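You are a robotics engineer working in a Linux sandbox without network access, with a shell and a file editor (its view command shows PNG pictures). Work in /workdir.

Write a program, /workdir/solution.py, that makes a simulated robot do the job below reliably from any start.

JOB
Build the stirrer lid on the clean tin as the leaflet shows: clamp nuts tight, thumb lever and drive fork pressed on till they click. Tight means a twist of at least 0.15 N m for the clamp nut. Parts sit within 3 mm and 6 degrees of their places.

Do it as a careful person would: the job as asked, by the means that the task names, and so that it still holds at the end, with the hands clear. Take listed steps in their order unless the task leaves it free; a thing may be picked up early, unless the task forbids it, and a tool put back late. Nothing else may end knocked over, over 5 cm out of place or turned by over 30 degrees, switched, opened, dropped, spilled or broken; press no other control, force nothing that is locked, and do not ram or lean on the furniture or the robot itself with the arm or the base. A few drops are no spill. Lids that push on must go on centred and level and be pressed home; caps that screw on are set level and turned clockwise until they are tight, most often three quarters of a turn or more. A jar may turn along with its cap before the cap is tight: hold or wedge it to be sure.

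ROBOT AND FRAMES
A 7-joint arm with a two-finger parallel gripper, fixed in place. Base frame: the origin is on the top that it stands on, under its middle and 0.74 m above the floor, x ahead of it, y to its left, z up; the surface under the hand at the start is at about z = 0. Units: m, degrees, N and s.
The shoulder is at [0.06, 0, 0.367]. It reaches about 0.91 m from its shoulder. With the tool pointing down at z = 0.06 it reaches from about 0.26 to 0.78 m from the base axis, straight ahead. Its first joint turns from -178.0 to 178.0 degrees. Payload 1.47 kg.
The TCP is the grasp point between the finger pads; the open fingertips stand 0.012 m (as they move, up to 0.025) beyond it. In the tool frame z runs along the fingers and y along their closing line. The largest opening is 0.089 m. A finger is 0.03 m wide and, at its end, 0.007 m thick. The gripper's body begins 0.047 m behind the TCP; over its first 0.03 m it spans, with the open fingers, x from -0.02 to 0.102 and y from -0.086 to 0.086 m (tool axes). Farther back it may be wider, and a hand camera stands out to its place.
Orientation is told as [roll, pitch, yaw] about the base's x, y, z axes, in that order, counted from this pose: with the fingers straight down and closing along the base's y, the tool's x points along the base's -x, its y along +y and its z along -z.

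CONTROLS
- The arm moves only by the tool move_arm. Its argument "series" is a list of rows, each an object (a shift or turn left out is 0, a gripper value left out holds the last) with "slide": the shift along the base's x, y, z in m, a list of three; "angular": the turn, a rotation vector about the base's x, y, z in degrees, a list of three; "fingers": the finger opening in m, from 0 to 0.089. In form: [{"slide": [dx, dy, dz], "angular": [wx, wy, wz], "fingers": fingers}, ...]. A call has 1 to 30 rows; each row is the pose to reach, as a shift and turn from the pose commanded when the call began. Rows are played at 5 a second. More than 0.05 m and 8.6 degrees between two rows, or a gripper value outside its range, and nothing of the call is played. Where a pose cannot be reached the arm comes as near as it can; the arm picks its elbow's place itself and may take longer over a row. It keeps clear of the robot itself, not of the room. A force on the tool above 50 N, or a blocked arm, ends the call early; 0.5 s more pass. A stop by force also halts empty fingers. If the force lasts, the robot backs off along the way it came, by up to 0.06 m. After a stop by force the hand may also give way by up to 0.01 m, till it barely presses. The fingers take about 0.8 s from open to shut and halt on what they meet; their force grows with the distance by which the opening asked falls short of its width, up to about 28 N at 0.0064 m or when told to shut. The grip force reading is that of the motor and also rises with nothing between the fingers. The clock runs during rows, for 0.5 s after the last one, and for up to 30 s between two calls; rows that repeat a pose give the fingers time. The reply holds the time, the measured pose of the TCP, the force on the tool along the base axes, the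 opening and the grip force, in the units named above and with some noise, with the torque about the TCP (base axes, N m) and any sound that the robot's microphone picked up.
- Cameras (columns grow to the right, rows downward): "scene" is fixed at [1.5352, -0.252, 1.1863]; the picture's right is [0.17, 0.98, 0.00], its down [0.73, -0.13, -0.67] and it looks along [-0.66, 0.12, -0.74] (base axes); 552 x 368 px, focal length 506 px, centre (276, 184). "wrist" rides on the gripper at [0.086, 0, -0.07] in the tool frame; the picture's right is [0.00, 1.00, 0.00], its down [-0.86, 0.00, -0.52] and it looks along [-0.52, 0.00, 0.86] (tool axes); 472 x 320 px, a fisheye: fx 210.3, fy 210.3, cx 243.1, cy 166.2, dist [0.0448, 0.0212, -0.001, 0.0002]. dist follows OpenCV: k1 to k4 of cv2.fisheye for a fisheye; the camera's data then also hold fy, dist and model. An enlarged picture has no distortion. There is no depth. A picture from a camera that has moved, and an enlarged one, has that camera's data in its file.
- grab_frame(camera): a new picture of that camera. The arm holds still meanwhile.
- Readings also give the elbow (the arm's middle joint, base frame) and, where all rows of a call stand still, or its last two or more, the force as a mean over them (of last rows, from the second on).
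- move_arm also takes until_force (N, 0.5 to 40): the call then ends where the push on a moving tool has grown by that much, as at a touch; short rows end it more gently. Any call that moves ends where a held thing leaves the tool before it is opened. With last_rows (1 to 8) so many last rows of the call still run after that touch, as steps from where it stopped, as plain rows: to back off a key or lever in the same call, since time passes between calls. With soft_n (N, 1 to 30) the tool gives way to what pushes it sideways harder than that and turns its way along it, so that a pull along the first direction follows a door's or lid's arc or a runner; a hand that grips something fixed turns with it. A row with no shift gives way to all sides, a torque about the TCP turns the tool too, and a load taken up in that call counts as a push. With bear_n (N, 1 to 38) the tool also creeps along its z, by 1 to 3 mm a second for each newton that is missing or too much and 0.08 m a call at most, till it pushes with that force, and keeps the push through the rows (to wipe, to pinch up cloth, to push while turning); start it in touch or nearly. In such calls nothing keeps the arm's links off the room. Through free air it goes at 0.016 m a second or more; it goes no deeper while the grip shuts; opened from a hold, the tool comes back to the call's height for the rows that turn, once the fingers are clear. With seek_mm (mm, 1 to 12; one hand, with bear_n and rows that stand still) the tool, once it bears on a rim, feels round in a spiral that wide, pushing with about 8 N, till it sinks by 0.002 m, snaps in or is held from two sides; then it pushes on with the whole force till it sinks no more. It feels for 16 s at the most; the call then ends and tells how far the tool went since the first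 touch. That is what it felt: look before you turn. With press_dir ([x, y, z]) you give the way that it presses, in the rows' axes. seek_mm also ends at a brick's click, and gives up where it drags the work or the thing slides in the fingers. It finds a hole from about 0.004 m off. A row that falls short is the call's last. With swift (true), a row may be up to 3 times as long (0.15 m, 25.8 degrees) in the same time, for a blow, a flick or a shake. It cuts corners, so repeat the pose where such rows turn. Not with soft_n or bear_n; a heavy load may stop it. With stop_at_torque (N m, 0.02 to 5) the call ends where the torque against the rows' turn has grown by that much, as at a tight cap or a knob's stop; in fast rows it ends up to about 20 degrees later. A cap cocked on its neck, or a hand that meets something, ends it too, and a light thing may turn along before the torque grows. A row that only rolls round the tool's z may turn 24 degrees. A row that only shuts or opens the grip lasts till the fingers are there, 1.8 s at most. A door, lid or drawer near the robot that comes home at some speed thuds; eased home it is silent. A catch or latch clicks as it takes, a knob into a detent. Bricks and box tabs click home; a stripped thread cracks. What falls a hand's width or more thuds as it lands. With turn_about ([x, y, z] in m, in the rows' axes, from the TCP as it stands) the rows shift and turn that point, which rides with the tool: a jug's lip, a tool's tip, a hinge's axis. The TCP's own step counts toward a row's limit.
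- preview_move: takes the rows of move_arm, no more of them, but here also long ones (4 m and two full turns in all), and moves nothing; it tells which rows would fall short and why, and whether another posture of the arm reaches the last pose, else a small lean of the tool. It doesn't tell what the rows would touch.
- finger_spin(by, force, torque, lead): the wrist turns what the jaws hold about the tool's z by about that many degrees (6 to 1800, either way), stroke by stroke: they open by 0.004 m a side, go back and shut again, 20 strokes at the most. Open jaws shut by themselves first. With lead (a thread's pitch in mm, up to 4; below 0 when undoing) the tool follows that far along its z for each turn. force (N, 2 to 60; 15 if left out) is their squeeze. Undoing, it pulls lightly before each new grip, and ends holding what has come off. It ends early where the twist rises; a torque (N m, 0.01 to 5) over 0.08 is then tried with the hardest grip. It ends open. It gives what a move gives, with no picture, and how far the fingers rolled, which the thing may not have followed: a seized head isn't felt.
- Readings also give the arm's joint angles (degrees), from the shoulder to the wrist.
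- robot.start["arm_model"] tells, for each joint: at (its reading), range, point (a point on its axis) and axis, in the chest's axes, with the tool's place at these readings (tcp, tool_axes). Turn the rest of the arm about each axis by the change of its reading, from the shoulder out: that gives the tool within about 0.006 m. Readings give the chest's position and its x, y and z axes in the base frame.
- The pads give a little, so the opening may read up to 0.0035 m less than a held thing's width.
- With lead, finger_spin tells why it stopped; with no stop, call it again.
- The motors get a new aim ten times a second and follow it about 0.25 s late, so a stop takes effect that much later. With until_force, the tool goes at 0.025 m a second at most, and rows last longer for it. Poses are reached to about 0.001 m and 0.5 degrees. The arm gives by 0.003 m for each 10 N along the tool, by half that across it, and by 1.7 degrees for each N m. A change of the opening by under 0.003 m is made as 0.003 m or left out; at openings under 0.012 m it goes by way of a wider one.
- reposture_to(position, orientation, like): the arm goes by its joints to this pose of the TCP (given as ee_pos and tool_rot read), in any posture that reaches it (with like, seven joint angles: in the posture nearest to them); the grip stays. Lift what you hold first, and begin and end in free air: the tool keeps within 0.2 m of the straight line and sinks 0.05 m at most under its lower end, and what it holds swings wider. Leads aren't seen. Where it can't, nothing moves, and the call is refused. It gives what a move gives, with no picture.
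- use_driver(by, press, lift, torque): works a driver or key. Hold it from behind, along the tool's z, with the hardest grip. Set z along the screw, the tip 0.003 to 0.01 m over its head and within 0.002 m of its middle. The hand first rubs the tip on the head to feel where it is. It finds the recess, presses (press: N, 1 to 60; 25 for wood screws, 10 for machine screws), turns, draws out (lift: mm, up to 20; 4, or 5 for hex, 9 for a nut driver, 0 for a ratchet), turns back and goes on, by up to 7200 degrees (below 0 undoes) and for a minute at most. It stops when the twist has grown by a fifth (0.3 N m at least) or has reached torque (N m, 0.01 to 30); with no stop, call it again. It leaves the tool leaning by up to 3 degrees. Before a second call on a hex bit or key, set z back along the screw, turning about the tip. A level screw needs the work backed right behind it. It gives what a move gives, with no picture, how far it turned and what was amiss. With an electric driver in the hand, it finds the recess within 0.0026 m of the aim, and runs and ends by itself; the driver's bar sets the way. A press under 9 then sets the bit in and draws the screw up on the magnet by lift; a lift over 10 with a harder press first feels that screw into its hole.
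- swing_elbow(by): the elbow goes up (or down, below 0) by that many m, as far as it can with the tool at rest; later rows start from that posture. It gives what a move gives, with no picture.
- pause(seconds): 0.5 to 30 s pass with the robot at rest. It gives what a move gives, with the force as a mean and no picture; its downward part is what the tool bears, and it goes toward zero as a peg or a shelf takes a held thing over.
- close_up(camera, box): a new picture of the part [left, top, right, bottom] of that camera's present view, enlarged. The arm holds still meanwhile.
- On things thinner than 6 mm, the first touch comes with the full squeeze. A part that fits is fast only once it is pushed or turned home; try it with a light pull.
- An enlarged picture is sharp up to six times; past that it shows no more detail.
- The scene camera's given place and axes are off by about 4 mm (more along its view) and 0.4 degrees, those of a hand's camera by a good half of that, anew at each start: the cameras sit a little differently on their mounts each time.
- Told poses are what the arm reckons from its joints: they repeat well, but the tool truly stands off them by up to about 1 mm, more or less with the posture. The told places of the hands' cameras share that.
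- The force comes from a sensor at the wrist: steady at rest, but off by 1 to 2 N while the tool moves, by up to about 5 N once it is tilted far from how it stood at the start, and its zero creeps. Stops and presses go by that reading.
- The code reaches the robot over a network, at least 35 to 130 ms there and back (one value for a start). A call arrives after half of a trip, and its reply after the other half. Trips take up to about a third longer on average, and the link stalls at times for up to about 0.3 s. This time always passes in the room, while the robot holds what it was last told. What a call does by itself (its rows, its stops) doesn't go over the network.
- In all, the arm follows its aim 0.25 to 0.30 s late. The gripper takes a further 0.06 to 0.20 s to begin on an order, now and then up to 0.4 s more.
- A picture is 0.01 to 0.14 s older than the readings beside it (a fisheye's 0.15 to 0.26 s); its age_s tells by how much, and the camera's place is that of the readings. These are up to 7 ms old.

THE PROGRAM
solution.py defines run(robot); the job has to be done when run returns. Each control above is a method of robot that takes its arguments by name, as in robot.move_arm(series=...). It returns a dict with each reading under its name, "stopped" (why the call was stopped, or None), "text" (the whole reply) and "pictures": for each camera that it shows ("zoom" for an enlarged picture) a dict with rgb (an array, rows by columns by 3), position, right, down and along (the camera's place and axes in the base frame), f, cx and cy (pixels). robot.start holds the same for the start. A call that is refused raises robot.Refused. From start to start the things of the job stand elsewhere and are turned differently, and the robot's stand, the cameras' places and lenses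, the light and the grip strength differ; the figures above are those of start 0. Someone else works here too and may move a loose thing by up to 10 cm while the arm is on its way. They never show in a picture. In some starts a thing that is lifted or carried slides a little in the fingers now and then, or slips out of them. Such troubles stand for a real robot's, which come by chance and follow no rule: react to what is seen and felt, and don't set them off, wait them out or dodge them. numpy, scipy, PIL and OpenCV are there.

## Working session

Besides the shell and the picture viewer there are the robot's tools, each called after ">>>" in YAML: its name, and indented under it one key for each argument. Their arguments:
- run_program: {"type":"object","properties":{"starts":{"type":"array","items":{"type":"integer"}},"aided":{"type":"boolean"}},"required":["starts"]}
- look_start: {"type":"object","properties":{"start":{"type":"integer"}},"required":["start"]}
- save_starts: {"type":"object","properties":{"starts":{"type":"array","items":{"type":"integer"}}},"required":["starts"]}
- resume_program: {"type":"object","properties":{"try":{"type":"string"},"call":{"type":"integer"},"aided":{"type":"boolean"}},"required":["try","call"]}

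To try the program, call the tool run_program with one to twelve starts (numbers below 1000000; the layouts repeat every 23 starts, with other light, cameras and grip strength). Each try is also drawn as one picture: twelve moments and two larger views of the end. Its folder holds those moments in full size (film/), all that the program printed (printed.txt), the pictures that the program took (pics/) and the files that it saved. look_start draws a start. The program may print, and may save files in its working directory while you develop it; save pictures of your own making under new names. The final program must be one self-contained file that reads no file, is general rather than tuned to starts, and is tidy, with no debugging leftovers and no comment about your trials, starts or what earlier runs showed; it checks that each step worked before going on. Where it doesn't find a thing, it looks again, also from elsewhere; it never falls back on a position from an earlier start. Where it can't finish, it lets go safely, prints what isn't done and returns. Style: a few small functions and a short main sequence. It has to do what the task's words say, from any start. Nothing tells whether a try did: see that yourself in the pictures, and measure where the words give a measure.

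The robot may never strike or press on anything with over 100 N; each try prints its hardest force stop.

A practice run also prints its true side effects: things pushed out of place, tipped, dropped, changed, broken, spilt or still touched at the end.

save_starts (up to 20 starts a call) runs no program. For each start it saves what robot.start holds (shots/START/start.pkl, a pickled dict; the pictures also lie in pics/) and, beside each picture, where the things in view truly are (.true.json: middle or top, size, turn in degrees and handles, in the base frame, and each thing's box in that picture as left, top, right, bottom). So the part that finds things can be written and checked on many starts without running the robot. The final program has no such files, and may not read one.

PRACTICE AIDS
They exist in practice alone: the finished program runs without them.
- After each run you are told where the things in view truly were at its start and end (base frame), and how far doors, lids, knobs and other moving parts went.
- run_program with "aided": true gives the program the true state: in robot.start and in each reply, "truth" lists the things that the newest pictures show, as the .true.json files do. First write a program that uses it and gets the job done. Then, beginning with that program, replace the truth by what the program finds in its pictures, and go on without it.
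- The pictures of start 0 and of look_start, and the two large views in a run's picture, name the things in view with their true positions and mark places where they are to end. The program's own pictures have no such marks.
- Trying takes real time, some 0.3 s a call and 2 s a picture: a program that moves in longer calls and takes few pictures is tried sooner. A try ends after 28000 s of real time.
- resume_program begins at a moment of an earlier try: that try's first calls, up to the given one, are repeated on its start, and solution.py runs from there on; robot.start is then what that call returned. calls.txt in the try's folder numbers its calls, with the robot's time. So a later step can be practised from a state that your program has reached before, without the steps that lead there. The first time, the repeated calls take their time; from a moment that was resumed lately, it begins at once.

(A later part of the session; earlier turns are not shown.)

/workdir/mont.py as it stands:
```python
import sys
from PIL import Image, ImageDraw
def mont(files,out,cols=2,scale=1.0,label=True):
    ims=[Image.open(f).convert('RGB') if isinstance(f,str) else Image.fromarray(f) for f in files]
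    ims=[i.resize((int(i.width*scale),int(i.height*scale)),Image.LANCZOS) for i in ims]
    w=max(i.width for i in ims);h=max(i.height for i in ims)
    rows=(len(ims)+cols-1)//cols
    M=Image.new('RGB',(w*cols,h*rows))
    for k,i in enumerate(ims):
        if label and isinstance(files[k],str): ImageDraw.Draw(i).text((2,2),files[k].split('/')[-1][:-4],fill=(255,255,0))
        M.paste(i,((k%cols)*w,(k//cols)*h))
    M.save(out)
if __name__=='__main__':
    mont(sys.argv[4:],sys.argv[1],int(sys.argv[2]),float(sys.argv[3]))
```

View /workdir/tmp/a.png

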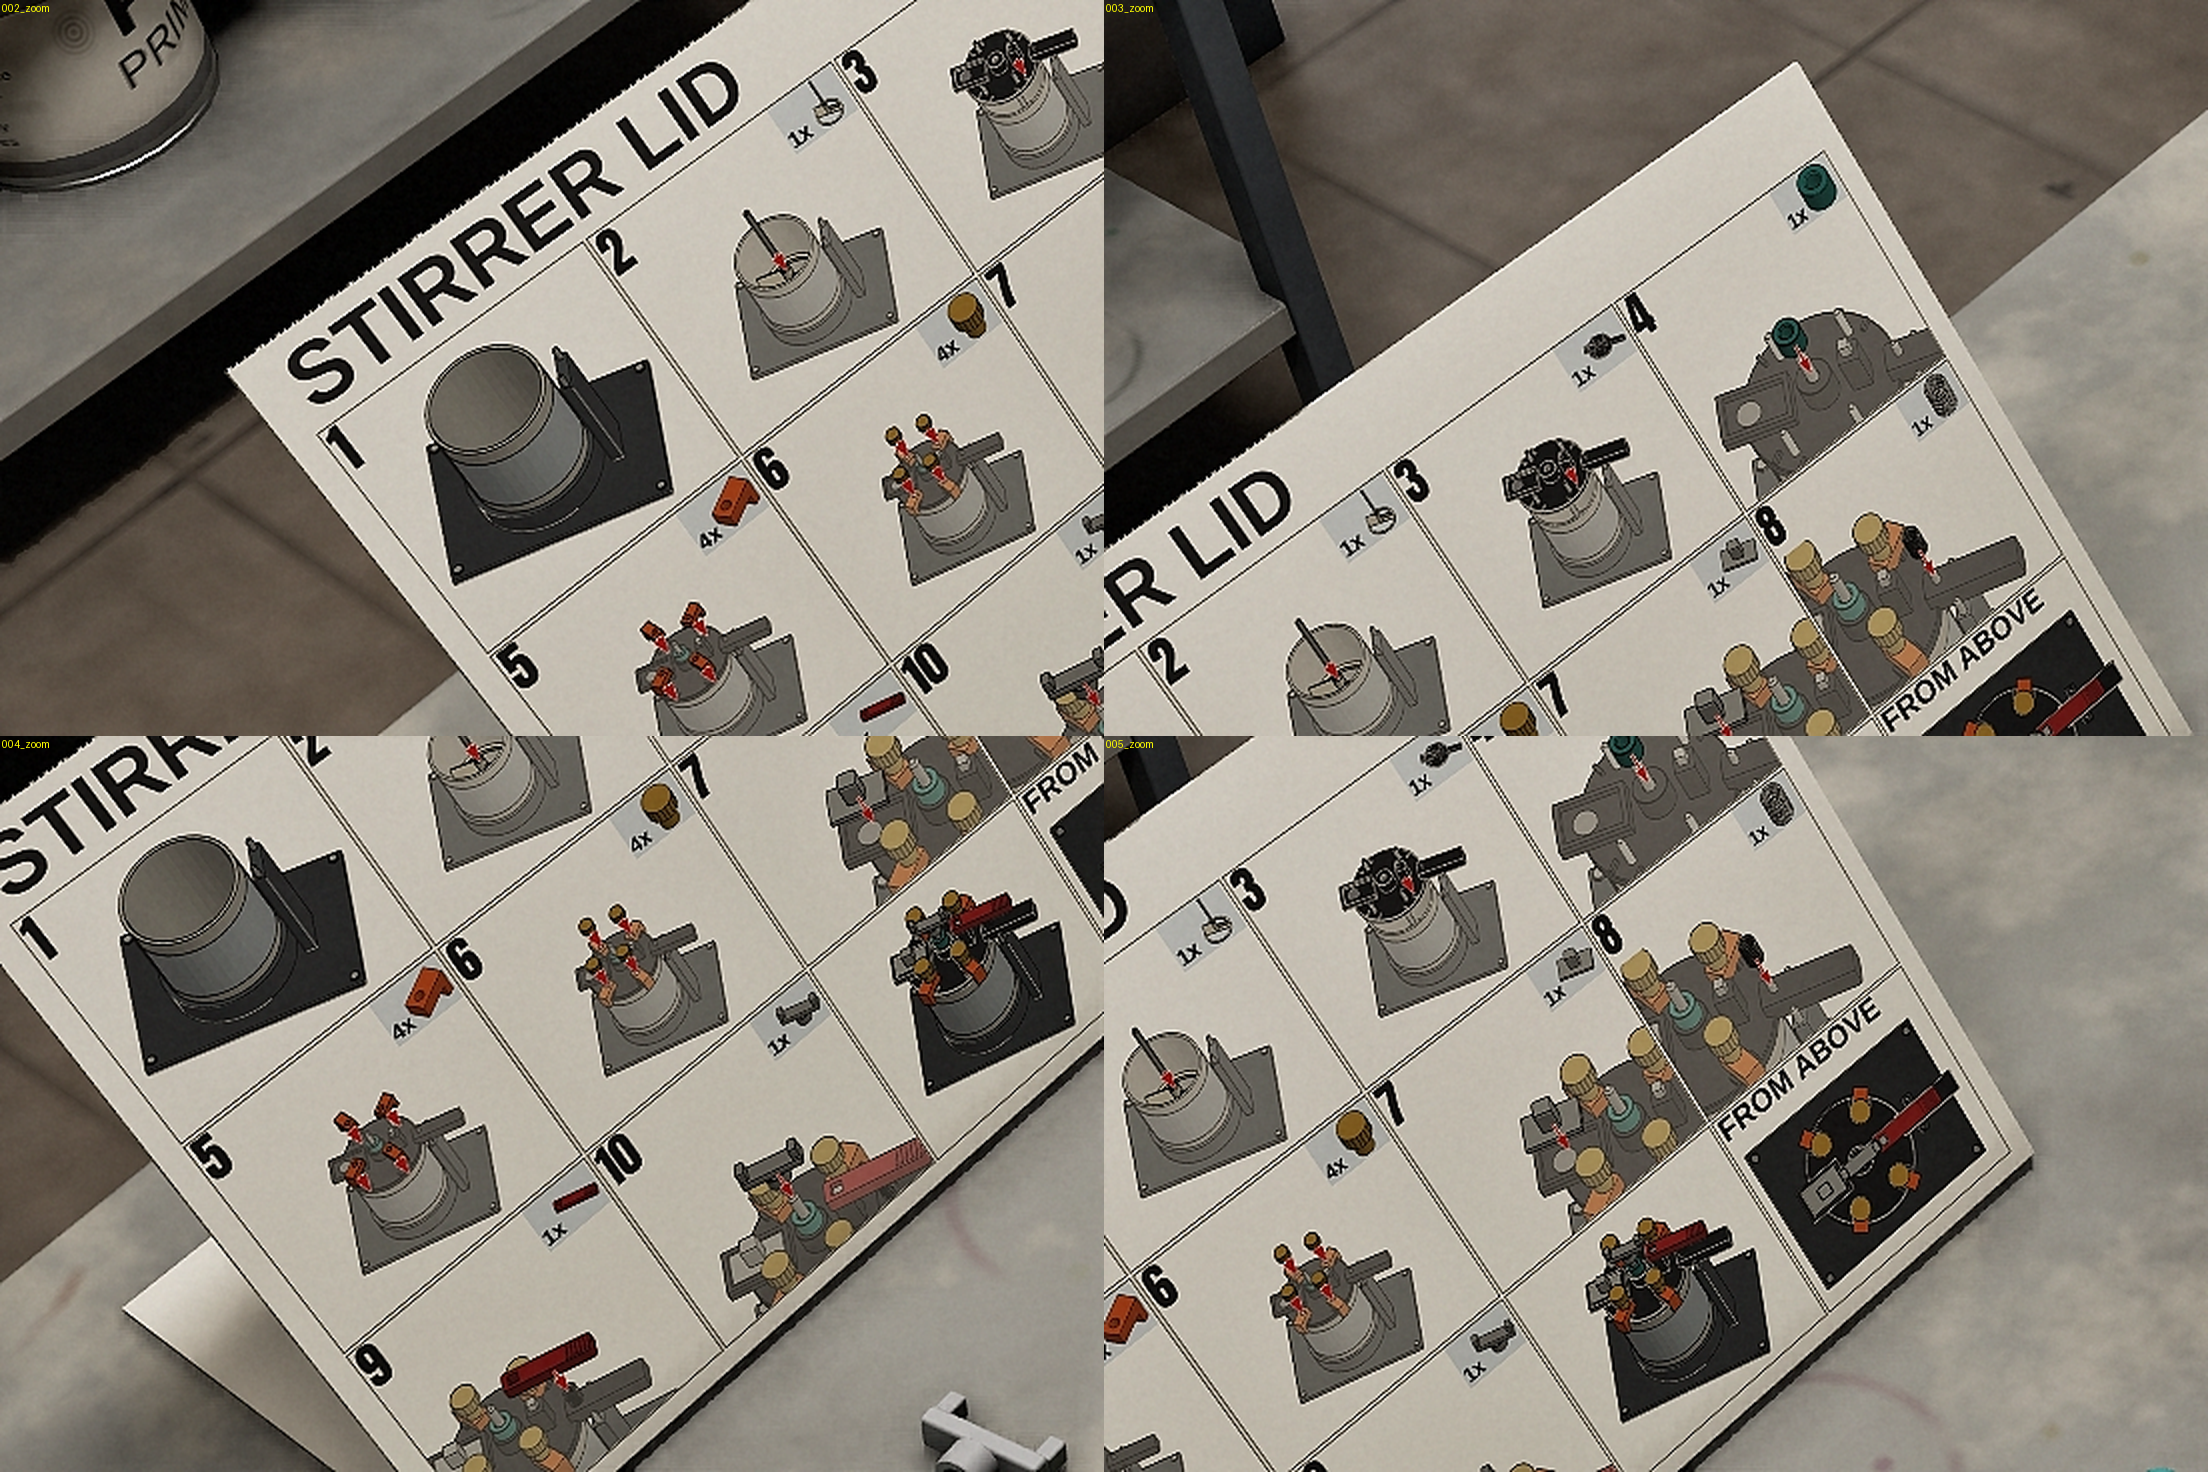

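View /workdir/tmp/b.png

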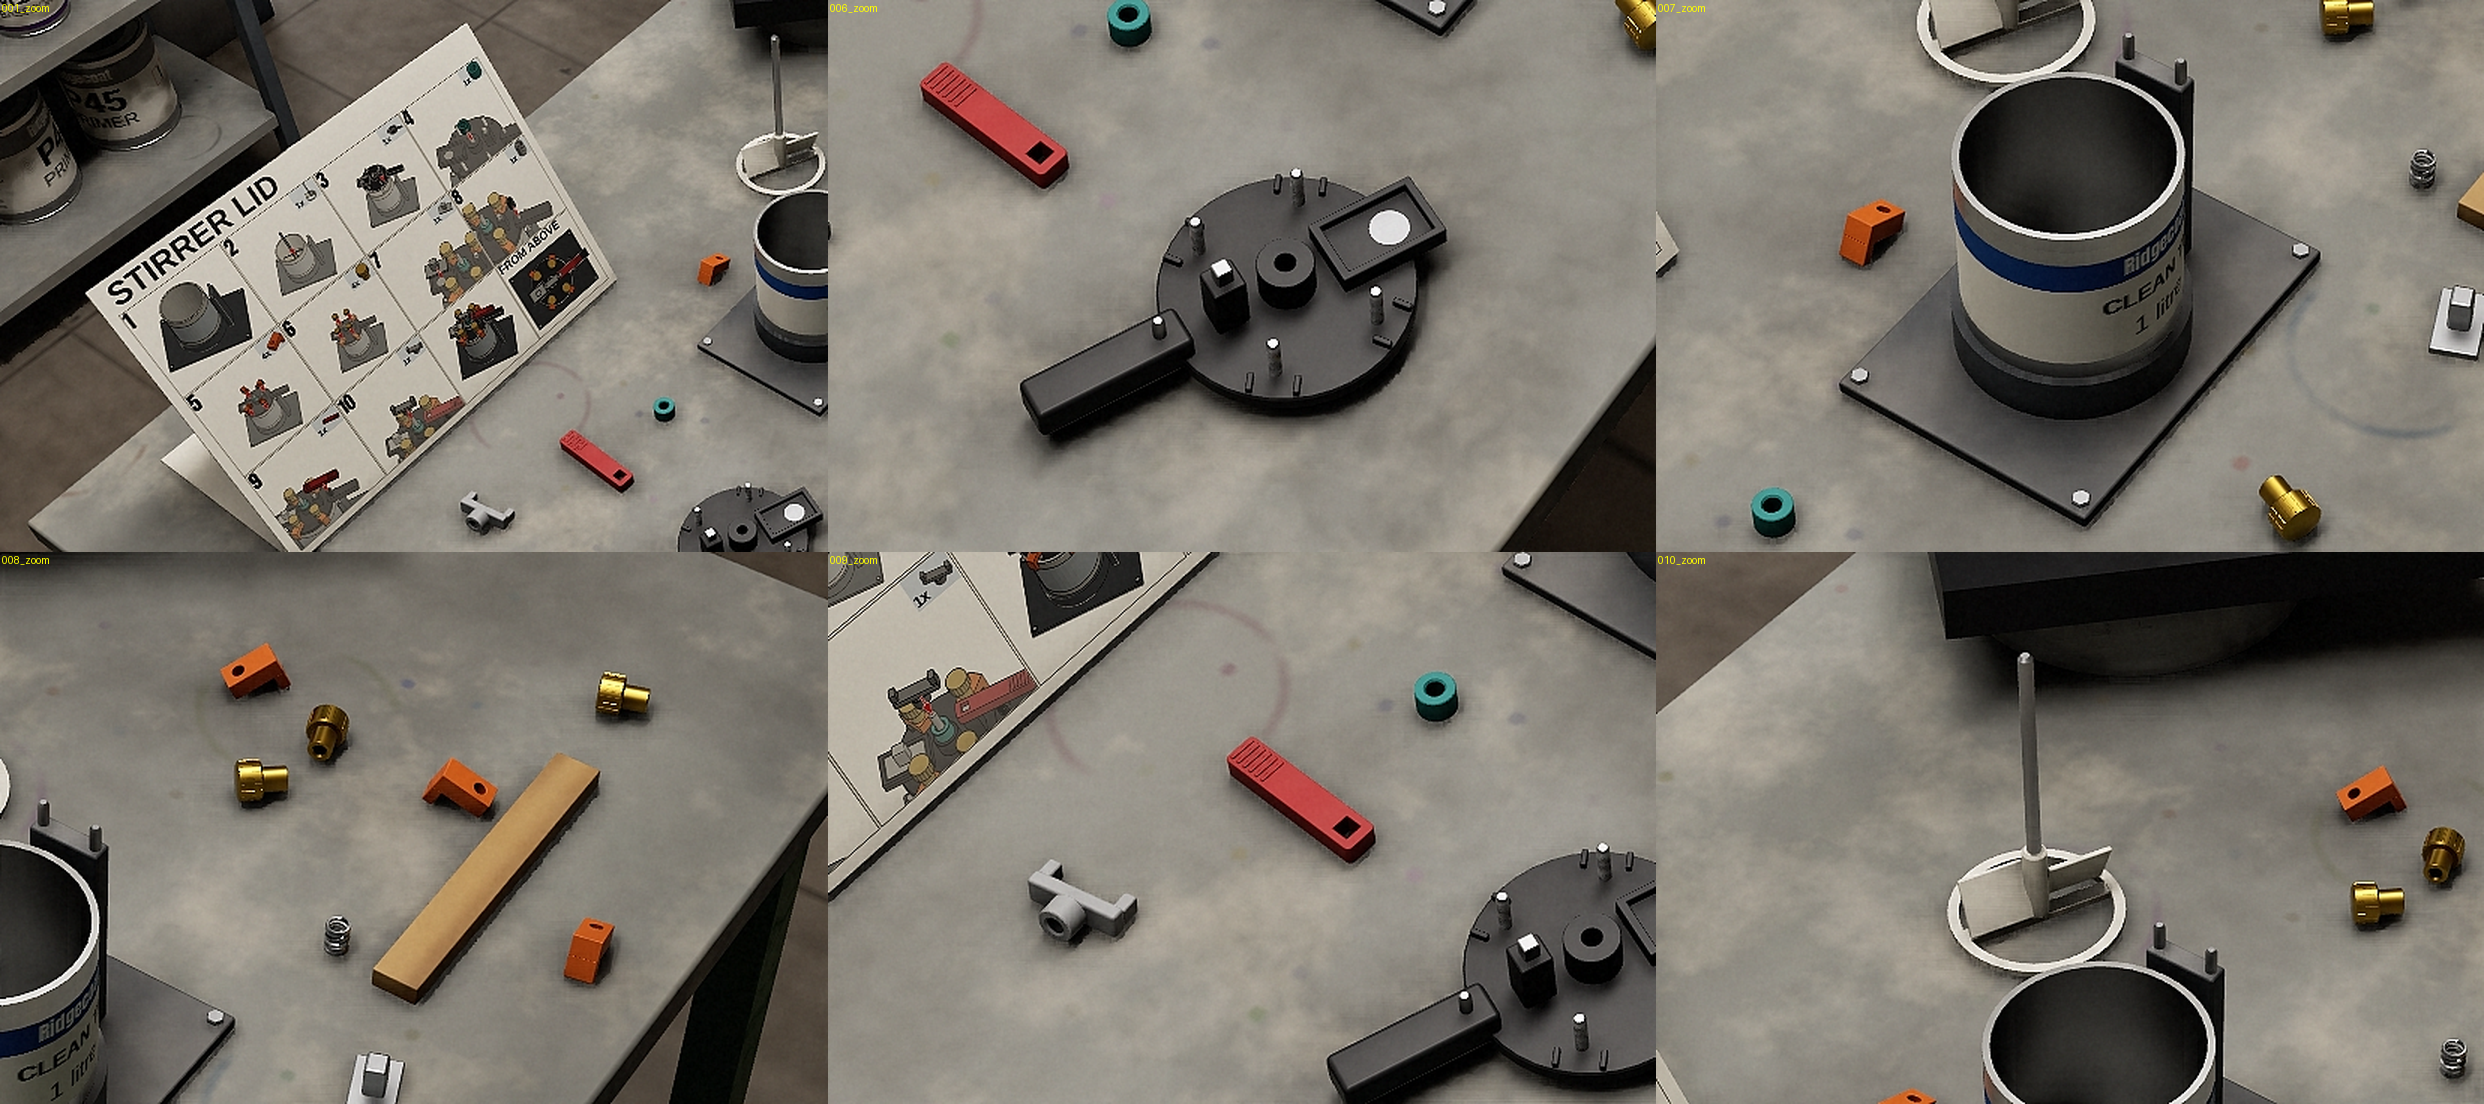

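```bash
cd /workdir; python3 - <<'EOF'
import pickle, json, numpy as np
from mont import mont
ims=[];w=[]
for s in range(12):
    d=pickle.load(open(f'shots/{s}/start.pkl','rb'))
    ims.append(d['pictures']['scene']['rgb']); w.append(d['pictures']['wrist']['rgb'])
    print(s,d['ee_pos'],d['tool_rot'],d['joint angles'],d['chest position'],{k:v for k,v in d['pictures']['scene'].items() if k!='rgb'},{k:v for k,v in d['pictures']['wrist'].items() if k!='rgb'}, ims[-1].shape,w[-1].shape)
mont(ims,'tmp/a.png',3,1.3);mont(w,'tmp/b.png',3,1.3)
EOF
python3 -c "
import numpy,scipy,cv2,PIL;print(numpy.__version__,scipy.__version__,cv2.__version__,PIL.__version__)"; python3 -c "import matplotlib"; python3 -c "import torch"; python3 -c "import sklearn"; which gcc g++ cc
```

```text
0 [0.3917, 0.2467, 0.3583] [0.0, 0.0, 0.0] [44.3, -12.0, -7.1, 124.4, -1.6, 67.5, -142.0] [0.0001, -0.0002, 0.3671] {'position': array([ 1.5352, -0.252 ,  1.1863]), 'right': array([0.1746, 0.9846, 0.    ]), 'down': array([ 0.7333, -0.1301, -0.6673]), 'along': array([-0.657 ,  0.1165, -0.7448]), 'f': 505.5, 'cx': 276.0, 'cy': 184.0, 'age_s': 0.107} {'position': array([0.3058, 0.2459, 0.4281]), 'right': array([-7.e-04,  1.e+00,  1.e-04]), 'down': array([8.558e-01, 6.000e-04, 5.173e-01]), 'along': array([ 5.173e-01,  4.000e-04, -8.558e-01]), 'f': 210.3, 'cx': 243.1, 'cy': 166.2, 'fy': 210.3, 'dist': array([ 0.0448,  0.0212, -0.001 ,  0.0002]), 'model': 'fisheye', 'age_s': 0.159} (368, 552, 3) (320, 472, 3)
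1 [0.2209, 0.3457, 0.3938] [0.0, 0.0, 0.0] [56.6, -19.1, 7.3, 125.0, 2.5, 73.9, -117.2] [0.0002, -0.0001, 0.3671] {'position': array([0.3949, 0.9636, 1.2232]), 'right': array([-0.9906, -0.137 ,  0.    ]), 'down': array([-0.1066,  0.7705, -0.6284]), 'along': array([ 0.0861, -0.6225, -0.7779]), 'f': 505.5, 'cx': 276.0, 'cy': 184.0, 'age_s': 0.049} {'position': array([0.1353, 0.3452, 0.4637]), 'right': array([-0.0011,  1.    ,  0.    ]), 'down': array([0.8557, 0.0009, 0.5176]), 'along': array([ 5.176e-01,  6.000e-04, -8.557e-01]), 'f': 210.3, 'cx': 243.1, 'cy': 166.2, 'fy': 210.3, 'dist': array([ 0.0448,  0.0212, -0.001 ,  0.0002]), 'model': 'fisheye', 'age_s': 0.198} (368, 552, 3) (320, 472, 3)
2 [0.4069, 0.346, 0.357] [0.0, 0.0, 0.0] [39.0, 2.8, 6.1, 108.7, -0.3, 68.4, -134.9] [0.0, 0.0, 0.367] {'position': array([1.4628, 0.1129, 0.667 ]), 'right': array([-0.1337,  0.991 ,  0.    ]), 'down': array([ 0.5244,  0.0707, -0.8485]), 'along': array([-0.8409, -0.1134, -0.5292]), 'f': 467.0, 'cx': 276.0, 'cy': 184.0, 'age_s': 0.095} {'position': array([0.3213, 0.3451, 0.427 ]), 'right': array([-1.e-04,  1.e+00,  8.e-04]), 'down': array([ 8.549e-01, -3.000e-04,  5.187e-01]), 'along': array([ 5.187e-01,  7.000e-04, -8.549e-01]), 'f': 210.3, 'cx': 243.1, 'cy': 166.2, 'fy': 210.3, 'dist': array([ 0.0448,  0.0212, -0.001 ,  0.0002]), 'model': 'fisheye', 'age_s': 0.226} (368, 552, 3) (320, 472, 3)
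3 [0.2166, 0.3003, 0.3689] [0.0, 0.0, 0.0] [55.1, -27.3, 6.2, 135.7, 3.0, 71.4, -120.4] [-0.0, -0.0001, 0.367] {'position': array([ 1.2259, -0.2019,  0.97  ]), 'right': array([0.1933, 0.9811, 0.    ]), 'down': array([ 0.7348, -0.1448, -0.6626]), 'along': array([-0.6501,  0.1281, -0.749 ]), 'f': 413.5, 'cx': 276.0, 'cy': 184.0, 'age_s': 0.062} {'position': array([0.1301, 0.3005, 0.4386]), 'right': array([ 6.e-04,  1.e+00, -5.e-04]), 'down': array([ 8.561e-01, -2.000e-04,  5.168e-01]), 'along': array([ 5.168e-01, -7.000e-04, -8.561e-01]), 'f': 210.3, 'cx': 243.1, 'cy': 166.2, 'fy': 210.3, 'dist': array([ 0.0448,  0.0212, -0.001 ,  0.0002]), 'model': 'fisheye', 'age_s': 0.194} (368, 552, 3) (320, 472, 3)
4 [0.4427, 0.2987, 0.3141] [0.0, 0.0, 0.0] [28.7, 3.8, 9.5, 114.7, -0.7, 61.6, -141.5] [0.0003, 0.0002, 0.3671] {'position': array([ 1.2579, -0.585 ,  0.7793]), 'right': array([0.5317, 0.8469, 0.    ]), 'down': array([ 0.5421, -0.3404, -0.7683]), 'along': array([-0.6507,  0.4085, -0.6401]), 'f': 448.5, 'cx': 276.0, 'cy': 184.0, 'age_s': 0.122} {'position': array([0.3577, 0.299 , 0.384 ]), 'right': array([-5.0e-04,  1.0e+00, -1.9e-03]), 'down': array([0.8567, 0.0013, 0.5159]), 'along': array([ 0.5159, -0.0013, -0.8567]), 'f': 210.3, 'cx': 243.1, 'cy': 166.2, 'fy': 210.3, 'dist': array([ 0.0448,  0.0212, -0.001 ,  0.0002]), 'model': 'fisheye', 'age_s': 0.22} (368, 552, 3) (320, 472, 3)
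5 [0.4308, -0.1694, 0.3762] [-0.1, -0.1, 0.2] [-54.3, -15.3, 26.7, 122.9, 7.1, 70.8, 149.1] [-0.0001, 0.0, 0.3671] {'position': array([ 1.3798, -0.21  ,  1.2399]), 'right': array([0.1396, 0.9902, 0.    ]), 'down': array([ 0.804 , -0.1134, -0.5837]), 'along': array([-0.578 ,  0.0815, -0.812 ]), 'f': 505.5, 'cx': 276.0, 'cy': 184.0, 'age_s': 0.085} {'position': array([ 0.3455, -0.1691,  0.446 ]), 'right': array([-0.0036,  1.    , -0.0011]), 'down': array([0.8545, 0.0037, 0.5194]), 'along': array([ 0.5194,  0.001 , -0.8546]), 'f': 210.3, 'cx': 243.1, 'cy': 166.2, 'fy': 210.3, 'dist': array([ 0.0448,  0.0212, -0.001 ,  0.0002]), 'model': 'fisheye', 'age_s': 0.225} (368, 552, 3) (320, 472, 3)
6 [0.4655, 0.1218, 0.3152] [0.0, 0.1, 0.0] [98.4, -31.9, -71.6, 125.7, -32.5, 68.9, -137.3] [-0.0, -0.0001, 0.3671] {'position': array([1.1695, 0.0099, 0.9742]), 'right': array([-0.0056,  1.    ,  0.    ]), 'down': array([ 0.8298,  0.0046, -0.5581]), 'along': array([-0.5581, -0.0031, -0.8298]), 'f': 406.6, 'cx': 276.0, 'cy': 184.0, 'age_s': 0.046} {'position': array([0.3804, 0.1221, 0.3851]), 'right': array([-2.e-04,  1.e+00, -5.e-04]), 'down': array([8.569e-01, 4.000e-04, 5.155e-01]), 'along': array([ 5.155e-01, -4.000e-04, -8.569e-01]), 'f': 210.3, 'cx': 243.1, 'cy': 166.2, 'fy': 210.3, 'dist': array([ 0.0448,  0.0212, -0.001 ,  0.0002]), 'model': 'fisheye', 'age_s': 0.222} (368, 552, 3) (320, 472, 3)
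7 [0.4572, 0.0699, 0.3424] [0.0, 0.1, -0.2] [91.1, -42.1, -65.2, 125.6, -38.3, 78.3, -137.6] [0.0, -0.0002, 0.3672] {'position': array([ 1.3085, -0.458 ,  0.83  ]), 'right': array([0.4447, 0.8957, 0.    ]), 'down': array([ 0.6259, -0.3108, -0.7153]), 'along': array([-0.6407,  0.3181, -0.6988]), 'f': 426.0, 'cx': 276.0, 'cy': 184.0, 'age_s': 0.028} {'position': array([0.371 , 0.0705, 0.4125]), 'right': array([ 3.6e-03,  1.0e+00, -1.0e-04]), 'down': array([ 0.8564, -0.003 ,  0.5164]), 'along': array([ 0.5164, -0.002 , -0.8564]), 'f': 210.3, 'cx': 243.1, 'cy': 166.2, 'fy': 210.3, 'dist': array([ 0.0448,  0.0212, -0.001 ,  0.0002]), 'model': 'fisheye', 'age_s': 0.174} (368, 552, 3) (320, 472, 3)
8 [0.4373, -0.1519, 0.3115] [0.0, -0.1, 0.1] [-54.9, -12.9, 31.2, 131.3, 7.7, 60.0, 151.7] [0.0001, -0.0002, 0.367] {'position': array([0.7032, 1.0824, 1.0985]), 'right': array([-0.9863,  0.165 ,  0.    ]), 'down': array([ 0.112 ,  0.6695, -0.7343]), 'along': array([-0.1211, -0.7243, -0.6788]), 'f': 505.5, 'cx': 276.0, 'cy': 184.0, 'age_s': 0.105} {'position': array([ 0.3511, -0.1518,  0.3812]), 'right': array([-1.4e-03,  1.0e+00, -6.0e-04]), 'down': array([0.8553, 0.0016, 0.5181]), 'along': array([ 5.181e-01,  1.000e-04, -8.553e-01]), 'f': 210.3, 'cx': 243.1, 'cy': 166.2, 'fy': 210.3, 'dist': array([ 0.0448,  0.0212, -0.001 ,  0.0002]), 'model': 'fisheye', 'age_s': 0.19} (368, 552, 3) (320, 472, 3)
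9 [0.417, 0.3336, 0.3177] [0.0, 0.0, 0.0] [36.0, 4.1, 7.2, 113.6, -0.6, 62.3, -136.5] [-0.0001, -0.0001, 0.3671] {'position': array([ 1.2086, -0.2563,  0.852 ]), 'right': array([0.3962, 0.9182, 0.    ]), 'down': array([ 0.7067, -0.305 , -0.6384]), 'along': array([-0.5862,  0.253 , -0.7697]), 'f': 344.6, 'cx': 276.0, 'cy': 184.0, 'age_s': 0.101} {'position': array([0.331 , 0.3341, 0.3879]), 'right': array([-2.e-04,  1.e+00,  8.e-04]), 'down': array([ 8.563e-01, -3.000e-04,  5.164e-01]), 'along': array([ 5.164e-01,  7.000e-04, -8.563e-01]), 'f': 210.3, 'cx': 243.1, 'cy': 166.2, 'fy': 210.3, 'dist': array([ 0.0448,  0.0212, -0.001 ,  0.0002]), 'model': 'fisheye', 'age_s': 0.185} (368, 552, 3) (320, 472, 3)
10 [0.3784, -0.1019, 0.4085] [0.1, -0.2, 0.0] [-88.6, -50.7, 46.9, 127.6, 34.6, 91.8, 126.8] [0.0001, -0.0001, 0.3671] {'position': array([ 0.462 , -1.0683,  0.7971]), 'right': array([ 0.9999, -0.0151,  0.    ]), 'down': array([-0.0098, -0.6474, -0.7621]), 'along': array([ 0.0115,  0.762 , -0.6474]), 'f': 496.6, 'cx': 276.0, 'cy': 184.0, 'age_s': 0.066} {'position': array([ 0.2932, -0.1017,  0.4783]), 'right': array([-0.0012,  1.    ,  0.0018]), 'down': array([8.541e-01, 1.000e-04, 5.201e-01]), 'along': array([ 0.5201,  0.0021, -0.8541]), 'f': 210.3, 'cx': 243.1, 'cy': 166.2, 'fy': 210.3, 'dist': array([ 0.0448,  0.0212, -0.001 ,  0.0002]), 'model': 'fisheye', 'age_s': 0.202} (368, 552, 3) (320, 472, 3)
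11 [0.4332, 0.3021, 0.3751] [0.0, -0.1, 0.1] [32.5, 0.5, 6.6, 108.4, -0.1, 71.1, -141.0] [-0.0001, 0.0002, 0.3672] {'position': array([ 1.2413, -0.1316,  1.01  ]), 'right': array([0.2231, 0.9748, 0.    ]), 'down': array([ 0.8027, -0.1837, -0.5673]), 'along': array([-0.553 ,  0.1266, -0.8235]), 'f': 394.3, 'cx': 276.0, 'cy': 184.0, 'age_s': 0.081} {'position': array([0.3469, 0.3019, 0.445 ]), 'right': array([-2.e-04,  1.e+00, -2.e-04]), 'down': array([8.556e-01, 3.000e-04, 5.175e-01]), 'along': array([ 5.175e-01, -1.000e-04, -8.556e-01]), 'f': 210.3, 'cx': 243.1, 'cy': 166.2, 'fy': 210.3, 'dist': array([ 0.0448,  0.0212, -0.001 ,  0.0002]), 'model': 'fisheye', 'age_s': 0.183} (368, 552, 3) (320, 472, 3)
2.3.5 1.16.1 4.12.0 12.3.0Traceback (most recent call last):
  File "<string>", line 1, in <module>
    import matplotlib
ModuleNotFoundError: No module named 'matplotlib'
Traceback (most recent call last):
  File "<string>", line 1, in <module>
    import torch
ModuleNotFoundError: No module named 'torch'
Traceback (most recent call last):
  File "<string>", line 1, in <module>
    import sklearn
ModuleNotFoundError: No module named 'sklearn'
which: no gcc in (/usr/local/sbin:/usr/local/bin:/usr/sbin:/usr/bin:/sbin:/bin)
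which: no g++ in (/usr/local/sbin:/usr/local/bin:/usr/sbin:/usr/bin:/sbin:/bin)
which: no cc in (/usr/local/sbin:/usr/local/bin:/usr/sbin:/usr/bin:/sbin:/bin)
```

View /workdir/tmp/a.png

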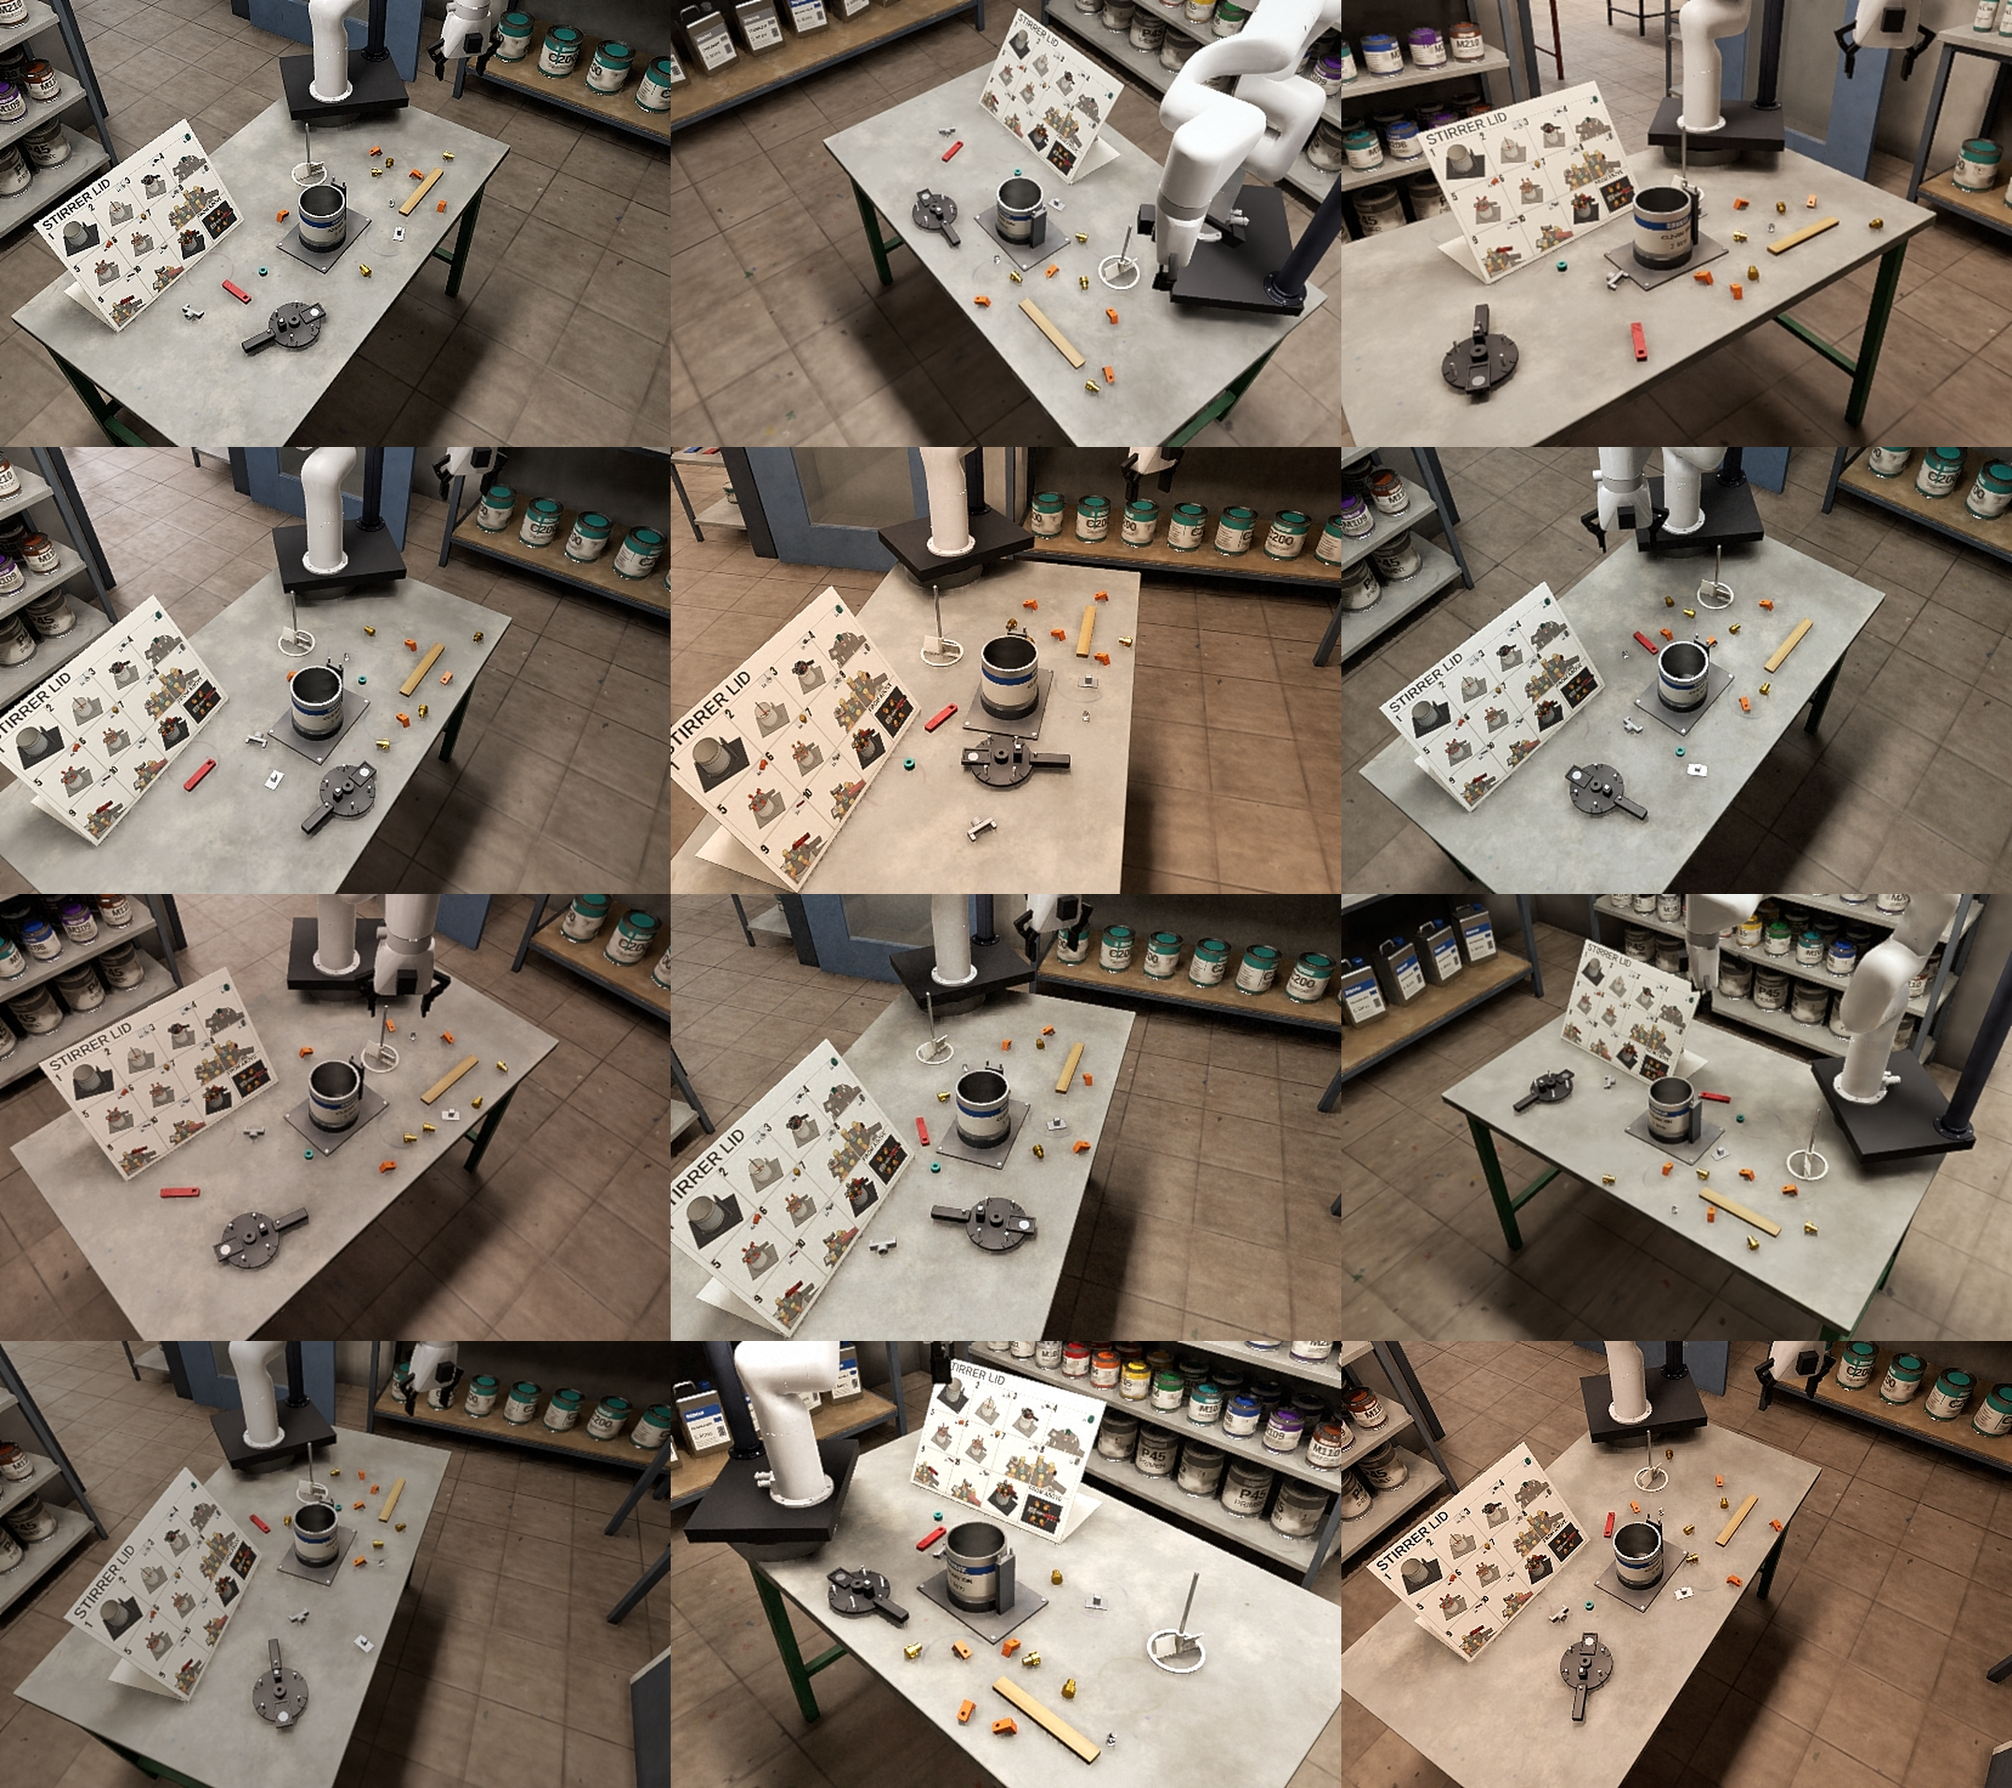

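```bash
cd /workdir; python3 - <<'EOF'
import json, numpy as np, collections
D=collections.defaultdict(list)
for s in range(12):
    T={}
    for c in ['scene','wrist']:
        for t in json.load(open(f'shots/{s}/pics/000_{c}.true.json'))['things']:
            T[(t['name'],tuple(t['centre']))]=t
    for (n,c),t in T.items(): D[n].append((s,t))
for n,l in D.items():
    print(n,set(tuple(t['size']) for s,t in l),set(t['tilt'] for s,t in l), set(t['centre'][2] for s,t in l), set(k for s,t in l for k in t))
    print('   ',' '.join(f"{s}:({t['centre'][0]:.2f},{t['centre'][1]:.2f},r{np.hypot(t['centre'][0]-.06,t['centre'][1]):.2f},{t['yaw']:.0f})" for s,t in l))
EOF
```

```text
stirrer paddle {(0.098, 0.098, 0.183)} {0} {0.092} {'foot_top_z', 'box', 'size', 'tilt', 'centre', 'yaw', 'name'}
    0:(0.30,-0.10,r0.26,107) 1:(0.24,0.11,r0.21,38) 2:(0.27,-0.02,r0.22,-135) 3:(0.27,-0.12,r0.24,48) 4:(0.34,-0.18,r0.34,-139) 5:(0.27,0.06,r0.22,-125) 6:(0.32,0.12,r0.28,-124) 7:(0.25,-0.14,r0.24,-64) 8:(0.23,0.14,r0.22,-112) 9:(0.26,0.08,r0.22,-132) 10:(0.77,-0.37,r0.80,19) 11:(0.26,0.02,r0.20,135)
stirrer lid {(0.197, 0.116, 0.053)} {0} {0.027} {'foot_top_z', 'box', 'size', 'tilt', 'centre', 'yaw', 'name'}
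    0:(0.79,-0.24,r0.77,-69) 1:(0.70,0.00,r0.64,128) 2:(0.84,-0.29,r0.83,-158) 3:(0.74,-0.10,r0.68,-55) 4:(0.71,-0.22,r0.69,54) 5:(0.81,-0.27,r0.79,51) 6:(0.80,-0.14,r0.75,118) 7:(0.79,-0.24,r0.77,-126) 8:(0.85,-0.23,r0.82,41) 9:(0.81,-0.21,r0.78,169) 10:(0.22,-0.23,r0.28,-39) 11:(0.81,-0.24,r0.79,-15)
shaft seal {(0.02, 0.019, 0.014)} {0} {0.007} {'foot_top_z', 'box', 'size', 'tilt', 'centre', 'yaw', 'name'}
    0:(0.62,-0.27,r0.62,160) 1:(0.52,-0.19,r0.50,-35) 2:(0.60,-0.23,r0.58,126) 3:(0.43,0.02,r0.37,-178) 4:(0.61,-0.39,r0.67,-153) 5:(0.72,-0.10,r0.67,-115) 6:(0.61,-0.06,r0.55,-126) 7:(0.62,-0.28,r0.63,-5) 8:(0.35,-0.04,r0.29,-31) 9:(0.36,0.12,r0.32,-58) 10:(0.33,0.04,r0.27,168) 11:(0.64,-0.21,r0.62,-72)
rim clamp {(0.031, 0.016, 0.024)} {26} {0.007} {'foot_top_z', 'box', 'size', 'tilt', 'centre', 'yaw', 'name'}
    0:(0.49,0.22,r0.48,-33) 0:(0.45,-0.20,r0.43,-43) 0:(0.36,0.18,r0.35,-123) 0:(0.25,0.10,r0.21,96) 1:(0.55,0.23,r0.54,169) 1:(0.26,0.37,r0.42,-69) 1:(0.26,0.23,r0.30,116) 1:(0.40,0.13,r0.36,-130) 2:(0.60,0.05,r0.55,63) 2:(0.28,0.28,r0.36,165) 2:(0.31,0.12,r0.28,-48) 2:(0.64,0.12,r0.59,17) 3:(0.34,0.18,r0.33,19) 3:(0.57,0.09,r0.52,19) 3:(0.39,-0.14,r0.36,-88) 3:(0.47,0.23,r0.47,130) 4:(0.37,0.27,r0.41,53) 4:(0.57,0.11,r0.52,6) 4:(0.30,0.10,r0.26,30) 4:(0.44,0.08,r0.39,10) 5:(0.39,-0.09,r0.34,30) 5:(0.43,0.02,r0.37,113) 5:(0.62,0.07,r0.56,-171) 5:(0.32,0.19,r0.32,49) 6:(0.31,-0.07,r0.26,-60) 6:(0.64,0.12,r0.59,-69) 6:(0.21,0.15,r0.21,-158) 6:(0.25,0.30,r0.35,-134) 7:(0.71,0.03,r0.65,-95) 7:(0.30,0.04,r0.25,-46) 7:(0.52,0.16,r0.49,-21) 7:(0.30,0.17,r0.30,79) 8:(0.56,0.10,r0.51,57) 8:(0.38,0.15,r0.35,134) 8:(0.29,0.22,r0.32,161) 8:(0.49,0.25,r0.50,75) 9:(0.33,0.26,r0.37,-50) 9:(0.38,0.18,r0.37,80) 9:(0.57,0.09,r0.52,86) 9:(0.25,0.25,r0.32,-17) 10:(0.41,-0.49,r0.60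,64) 10:(0.40,-0.36,r0.50,133) 10:(0.47,-0.52,r0.66,0) 10:(0.48,-0.36,r0.55,-129) 11:(0.31,0.21,r0.33,172) 11:(0.65,0.15,r0.61,-125) 11:(0.35,-0.05,r0.30,-165) 11:(0.50,0.31,r0.54,-158)
pouring slide {(0.042, 0.025, 0.024)} {0} {0.012} {'foot_top_z', 'box', 'size', 'tilt', 'centre', 'yaw', 'name'}
    0:(0.56,0.09,r0.51,157) 1:(0.41,-0.09,r0.36,-30) 2:(0.36,0.02,r0.30,-36) 3:(0.67,-0.22,r0.64,-37) 4:(0.61,0.03,r0.55,50) 5:(0.77,-0.07,r0.72,74) 6:(0.50,0.28,r0.52,-93) 7:(0.62,0.01,r0.56,-106) 8:(0.43,0.07,r0.37,-158) 9:(0.80,-0.01,r0.74,-158) 10:(0.65,-0.24,r0.64,-11) 11:(0.65,0.02,r0.59,96)
lever spring {(0.014, 0.014, 0.018)} {0} {0.009} {'foot_top_z', 'box', 'size', 'tilt', 'centre', 'yaw', 'name'}
    0:(0.46,0.09,r0.41,18) 1:(0.54,0.11,r0.49,-141) 2:(0.41,0.18,r0.40,84) 3:(0.35,0.00,r0.29,141) 4:(0.69,-0.04,r0.63,113) 6:(0.25,0.21,r0.28,108) 7:(0.35,-0.10,r0.30,108) 8:(0.56,0.23,r0.55,37) 9:(0.60,0.14,r0.56,-10) 10:(0.63,-0.54,r0.79,22) 11:(0.39,0.02,r0.33,13)
clamp nut {(0.022, 0.022, 0.028)} {90} {0.011} {'foot_top_z', 'box', 'size', 'tilt', 'centre', 'yaw', 'name'}
    0:(0.66,-0.03,r0.60,-159) 0:(0.31,0.12,r0.27,-26) 0:(0.34,0.08,r0.29,85) 0:(0.31,0.29,r0.38,63) 1:(0.32,0.15,r0.30,103) 1:(0.34,0.02,r0.28,-19) 1:(0.29,0.41,r0.47,152) 1:(0.48,0.16,r0.45,142) 2:(0.58,0.15,r0.54,-174) 2:(0.32,0.21,r0.34,7) 2:(0.37,0.41,r0.51,-58) 2:(0.45,0.12,r0.41,80) 3:(0.56,0.14,r0.52,-29) 3:(0.63,0.03,r0.57,-115) 3:(0.27,0.08,r0.22,-145) 3:(0.35,0.36,r0.46,-46) 4:(0.40,-0.05,r0.34,163) 4:(0.55,0.19,r0.52,-152) 4:(0.35,0.00,r0.29,-64) 4:(0.42,0.00,r0.36,166) 5:(0.28,-0.06,r0.22,-166) 5:(0.32,-0.02,r0.26,-125) 5:(0.39,0.09,r0.34,127) 5:(0.58,0.13,r0.54,144) 6:(0.54,0.22,r0.53,79) 6:(0.57,0.18,r0.54,89) 6:(0.46,0.35,r0.53,146) 6:(0.35,0.43,r0.52,35) 7:(0.68,-0.07,r0.63,-9) 7:(0.43,-0.18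,r0.41,93) 7:(0.34,0.12,r0.31,164) 7:(0.47,-0.04,r0.41,97) 8:(0.70,0.11,r0.65,162) 8:(0.42,0.34,r0.50,-79) 8:(0.28,0.33,r0.40,141) 8:(0.48,0.13,r0.44,-45) 9:(0.54,0.16,r0.51,68) 9:(0.36,-0.04,r0.30,-28) 9:(0.21,0.18,r0.23,-89) 9:(0.51,0.25,r0.51,94) 10:(0.32,-0.36,r0.44,44) 10:(0.52,-0.39,r0.60,-157) 10:(0.58,-0.18,r0.55,92) 10:(0.58,-0.45,r0.68,71) 11:(0.40,0.20,r0.39,167) 11:(0.18,0.09,r0.15,-12) 11:(0.47,0.08,r0.42,122) 11:(0.56,0.07,r0.51,-84)
thumb lever {(0.082, 0.018, 0.012)} {0} {0.006} {'foot_top_z', 'box', 'size', 'tilt', 'centre', 'yaw', 'name'}
    0:(0.67,-0.33,r0.69,-140) 1:(0.71,-0.24,r0.70,65) 2:(0.79,-0.04,r0.73,-162) 3:(0.62,-0.38,r0.68,-45) 4:(0.53,-0.28,r0.55,-70) 5:(0.40,-0.14,r0.37,-146) 6:(0.71,-0.33,r0.73,-87) 7:(0.51,-0.27,r0.52,171) 8:(0.39,-0.13,r0.36,154) 9:(0.33,-0.11,r0.29,-162) 10:(0.32,-0.04,r0.27,-126) 11:(0.40,-0.12,r0.36,162)
drive fork {(0.048, 0.017, 0.03)} {100} {0.008} {'foot_top_z', 'box', 'size', 'tilt', 'centre', 'yaw', 'name'}
    0:(0.71,-0.44,r0.78,-127) 1:(0.74,-0.32,r0.76,19) 2:(0.63,-0.11,r0.58,158) 3:(0.56,-0.25,r0.56,61) 4:(0.80,-0.35,r0.81,93) 5:(0.64,-0.20,r0.62,-140) 6:(0.56,-0.18,r0.53,-90) 7:(0.76,-0.43,r0.82,-106) 8:(0.67,-0.25,r0.66,81) 9:(0.67,-0.12,r0.62,-82) 10:(0.35,-0.09,r0.30,-117) 11:(0.65,-0.28,r0.65,-56)
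clamp rest {(0.2, 0.027, 0.012)} {0} {0.006} {'foot_top_z', 'box', 'size', 'tilt', 'centre', 'yaw', 'name'}
    0:(0.42,0.18,r0.41,135) 1:(0.39,0.29,r0.44,135) 2:(0.42,0.26,r0.44,135) 3:(0.42,0.18,r0.41,135) 4:(0.46,0.15,r0.43,135) 6:(0.39,0.29,r0.44,135) 7:(0.46,0.15,r0.43,135) 9:(0.39,0.29,r0.44,135) 11:(0.46,0.22,r0.46,135)
leaflet {(0.42, 0.193, 0.265)} {0} {0.133} {'foot_top_z', 'box', 'size', 'tilt', 'centre', 'yaw', 'name'}
    5:(0.59,-0.47,r0.71,133) 8:(0.59,-0.39,r0.66,131) 10:(0.48,0.14,r0.44,-36)
```

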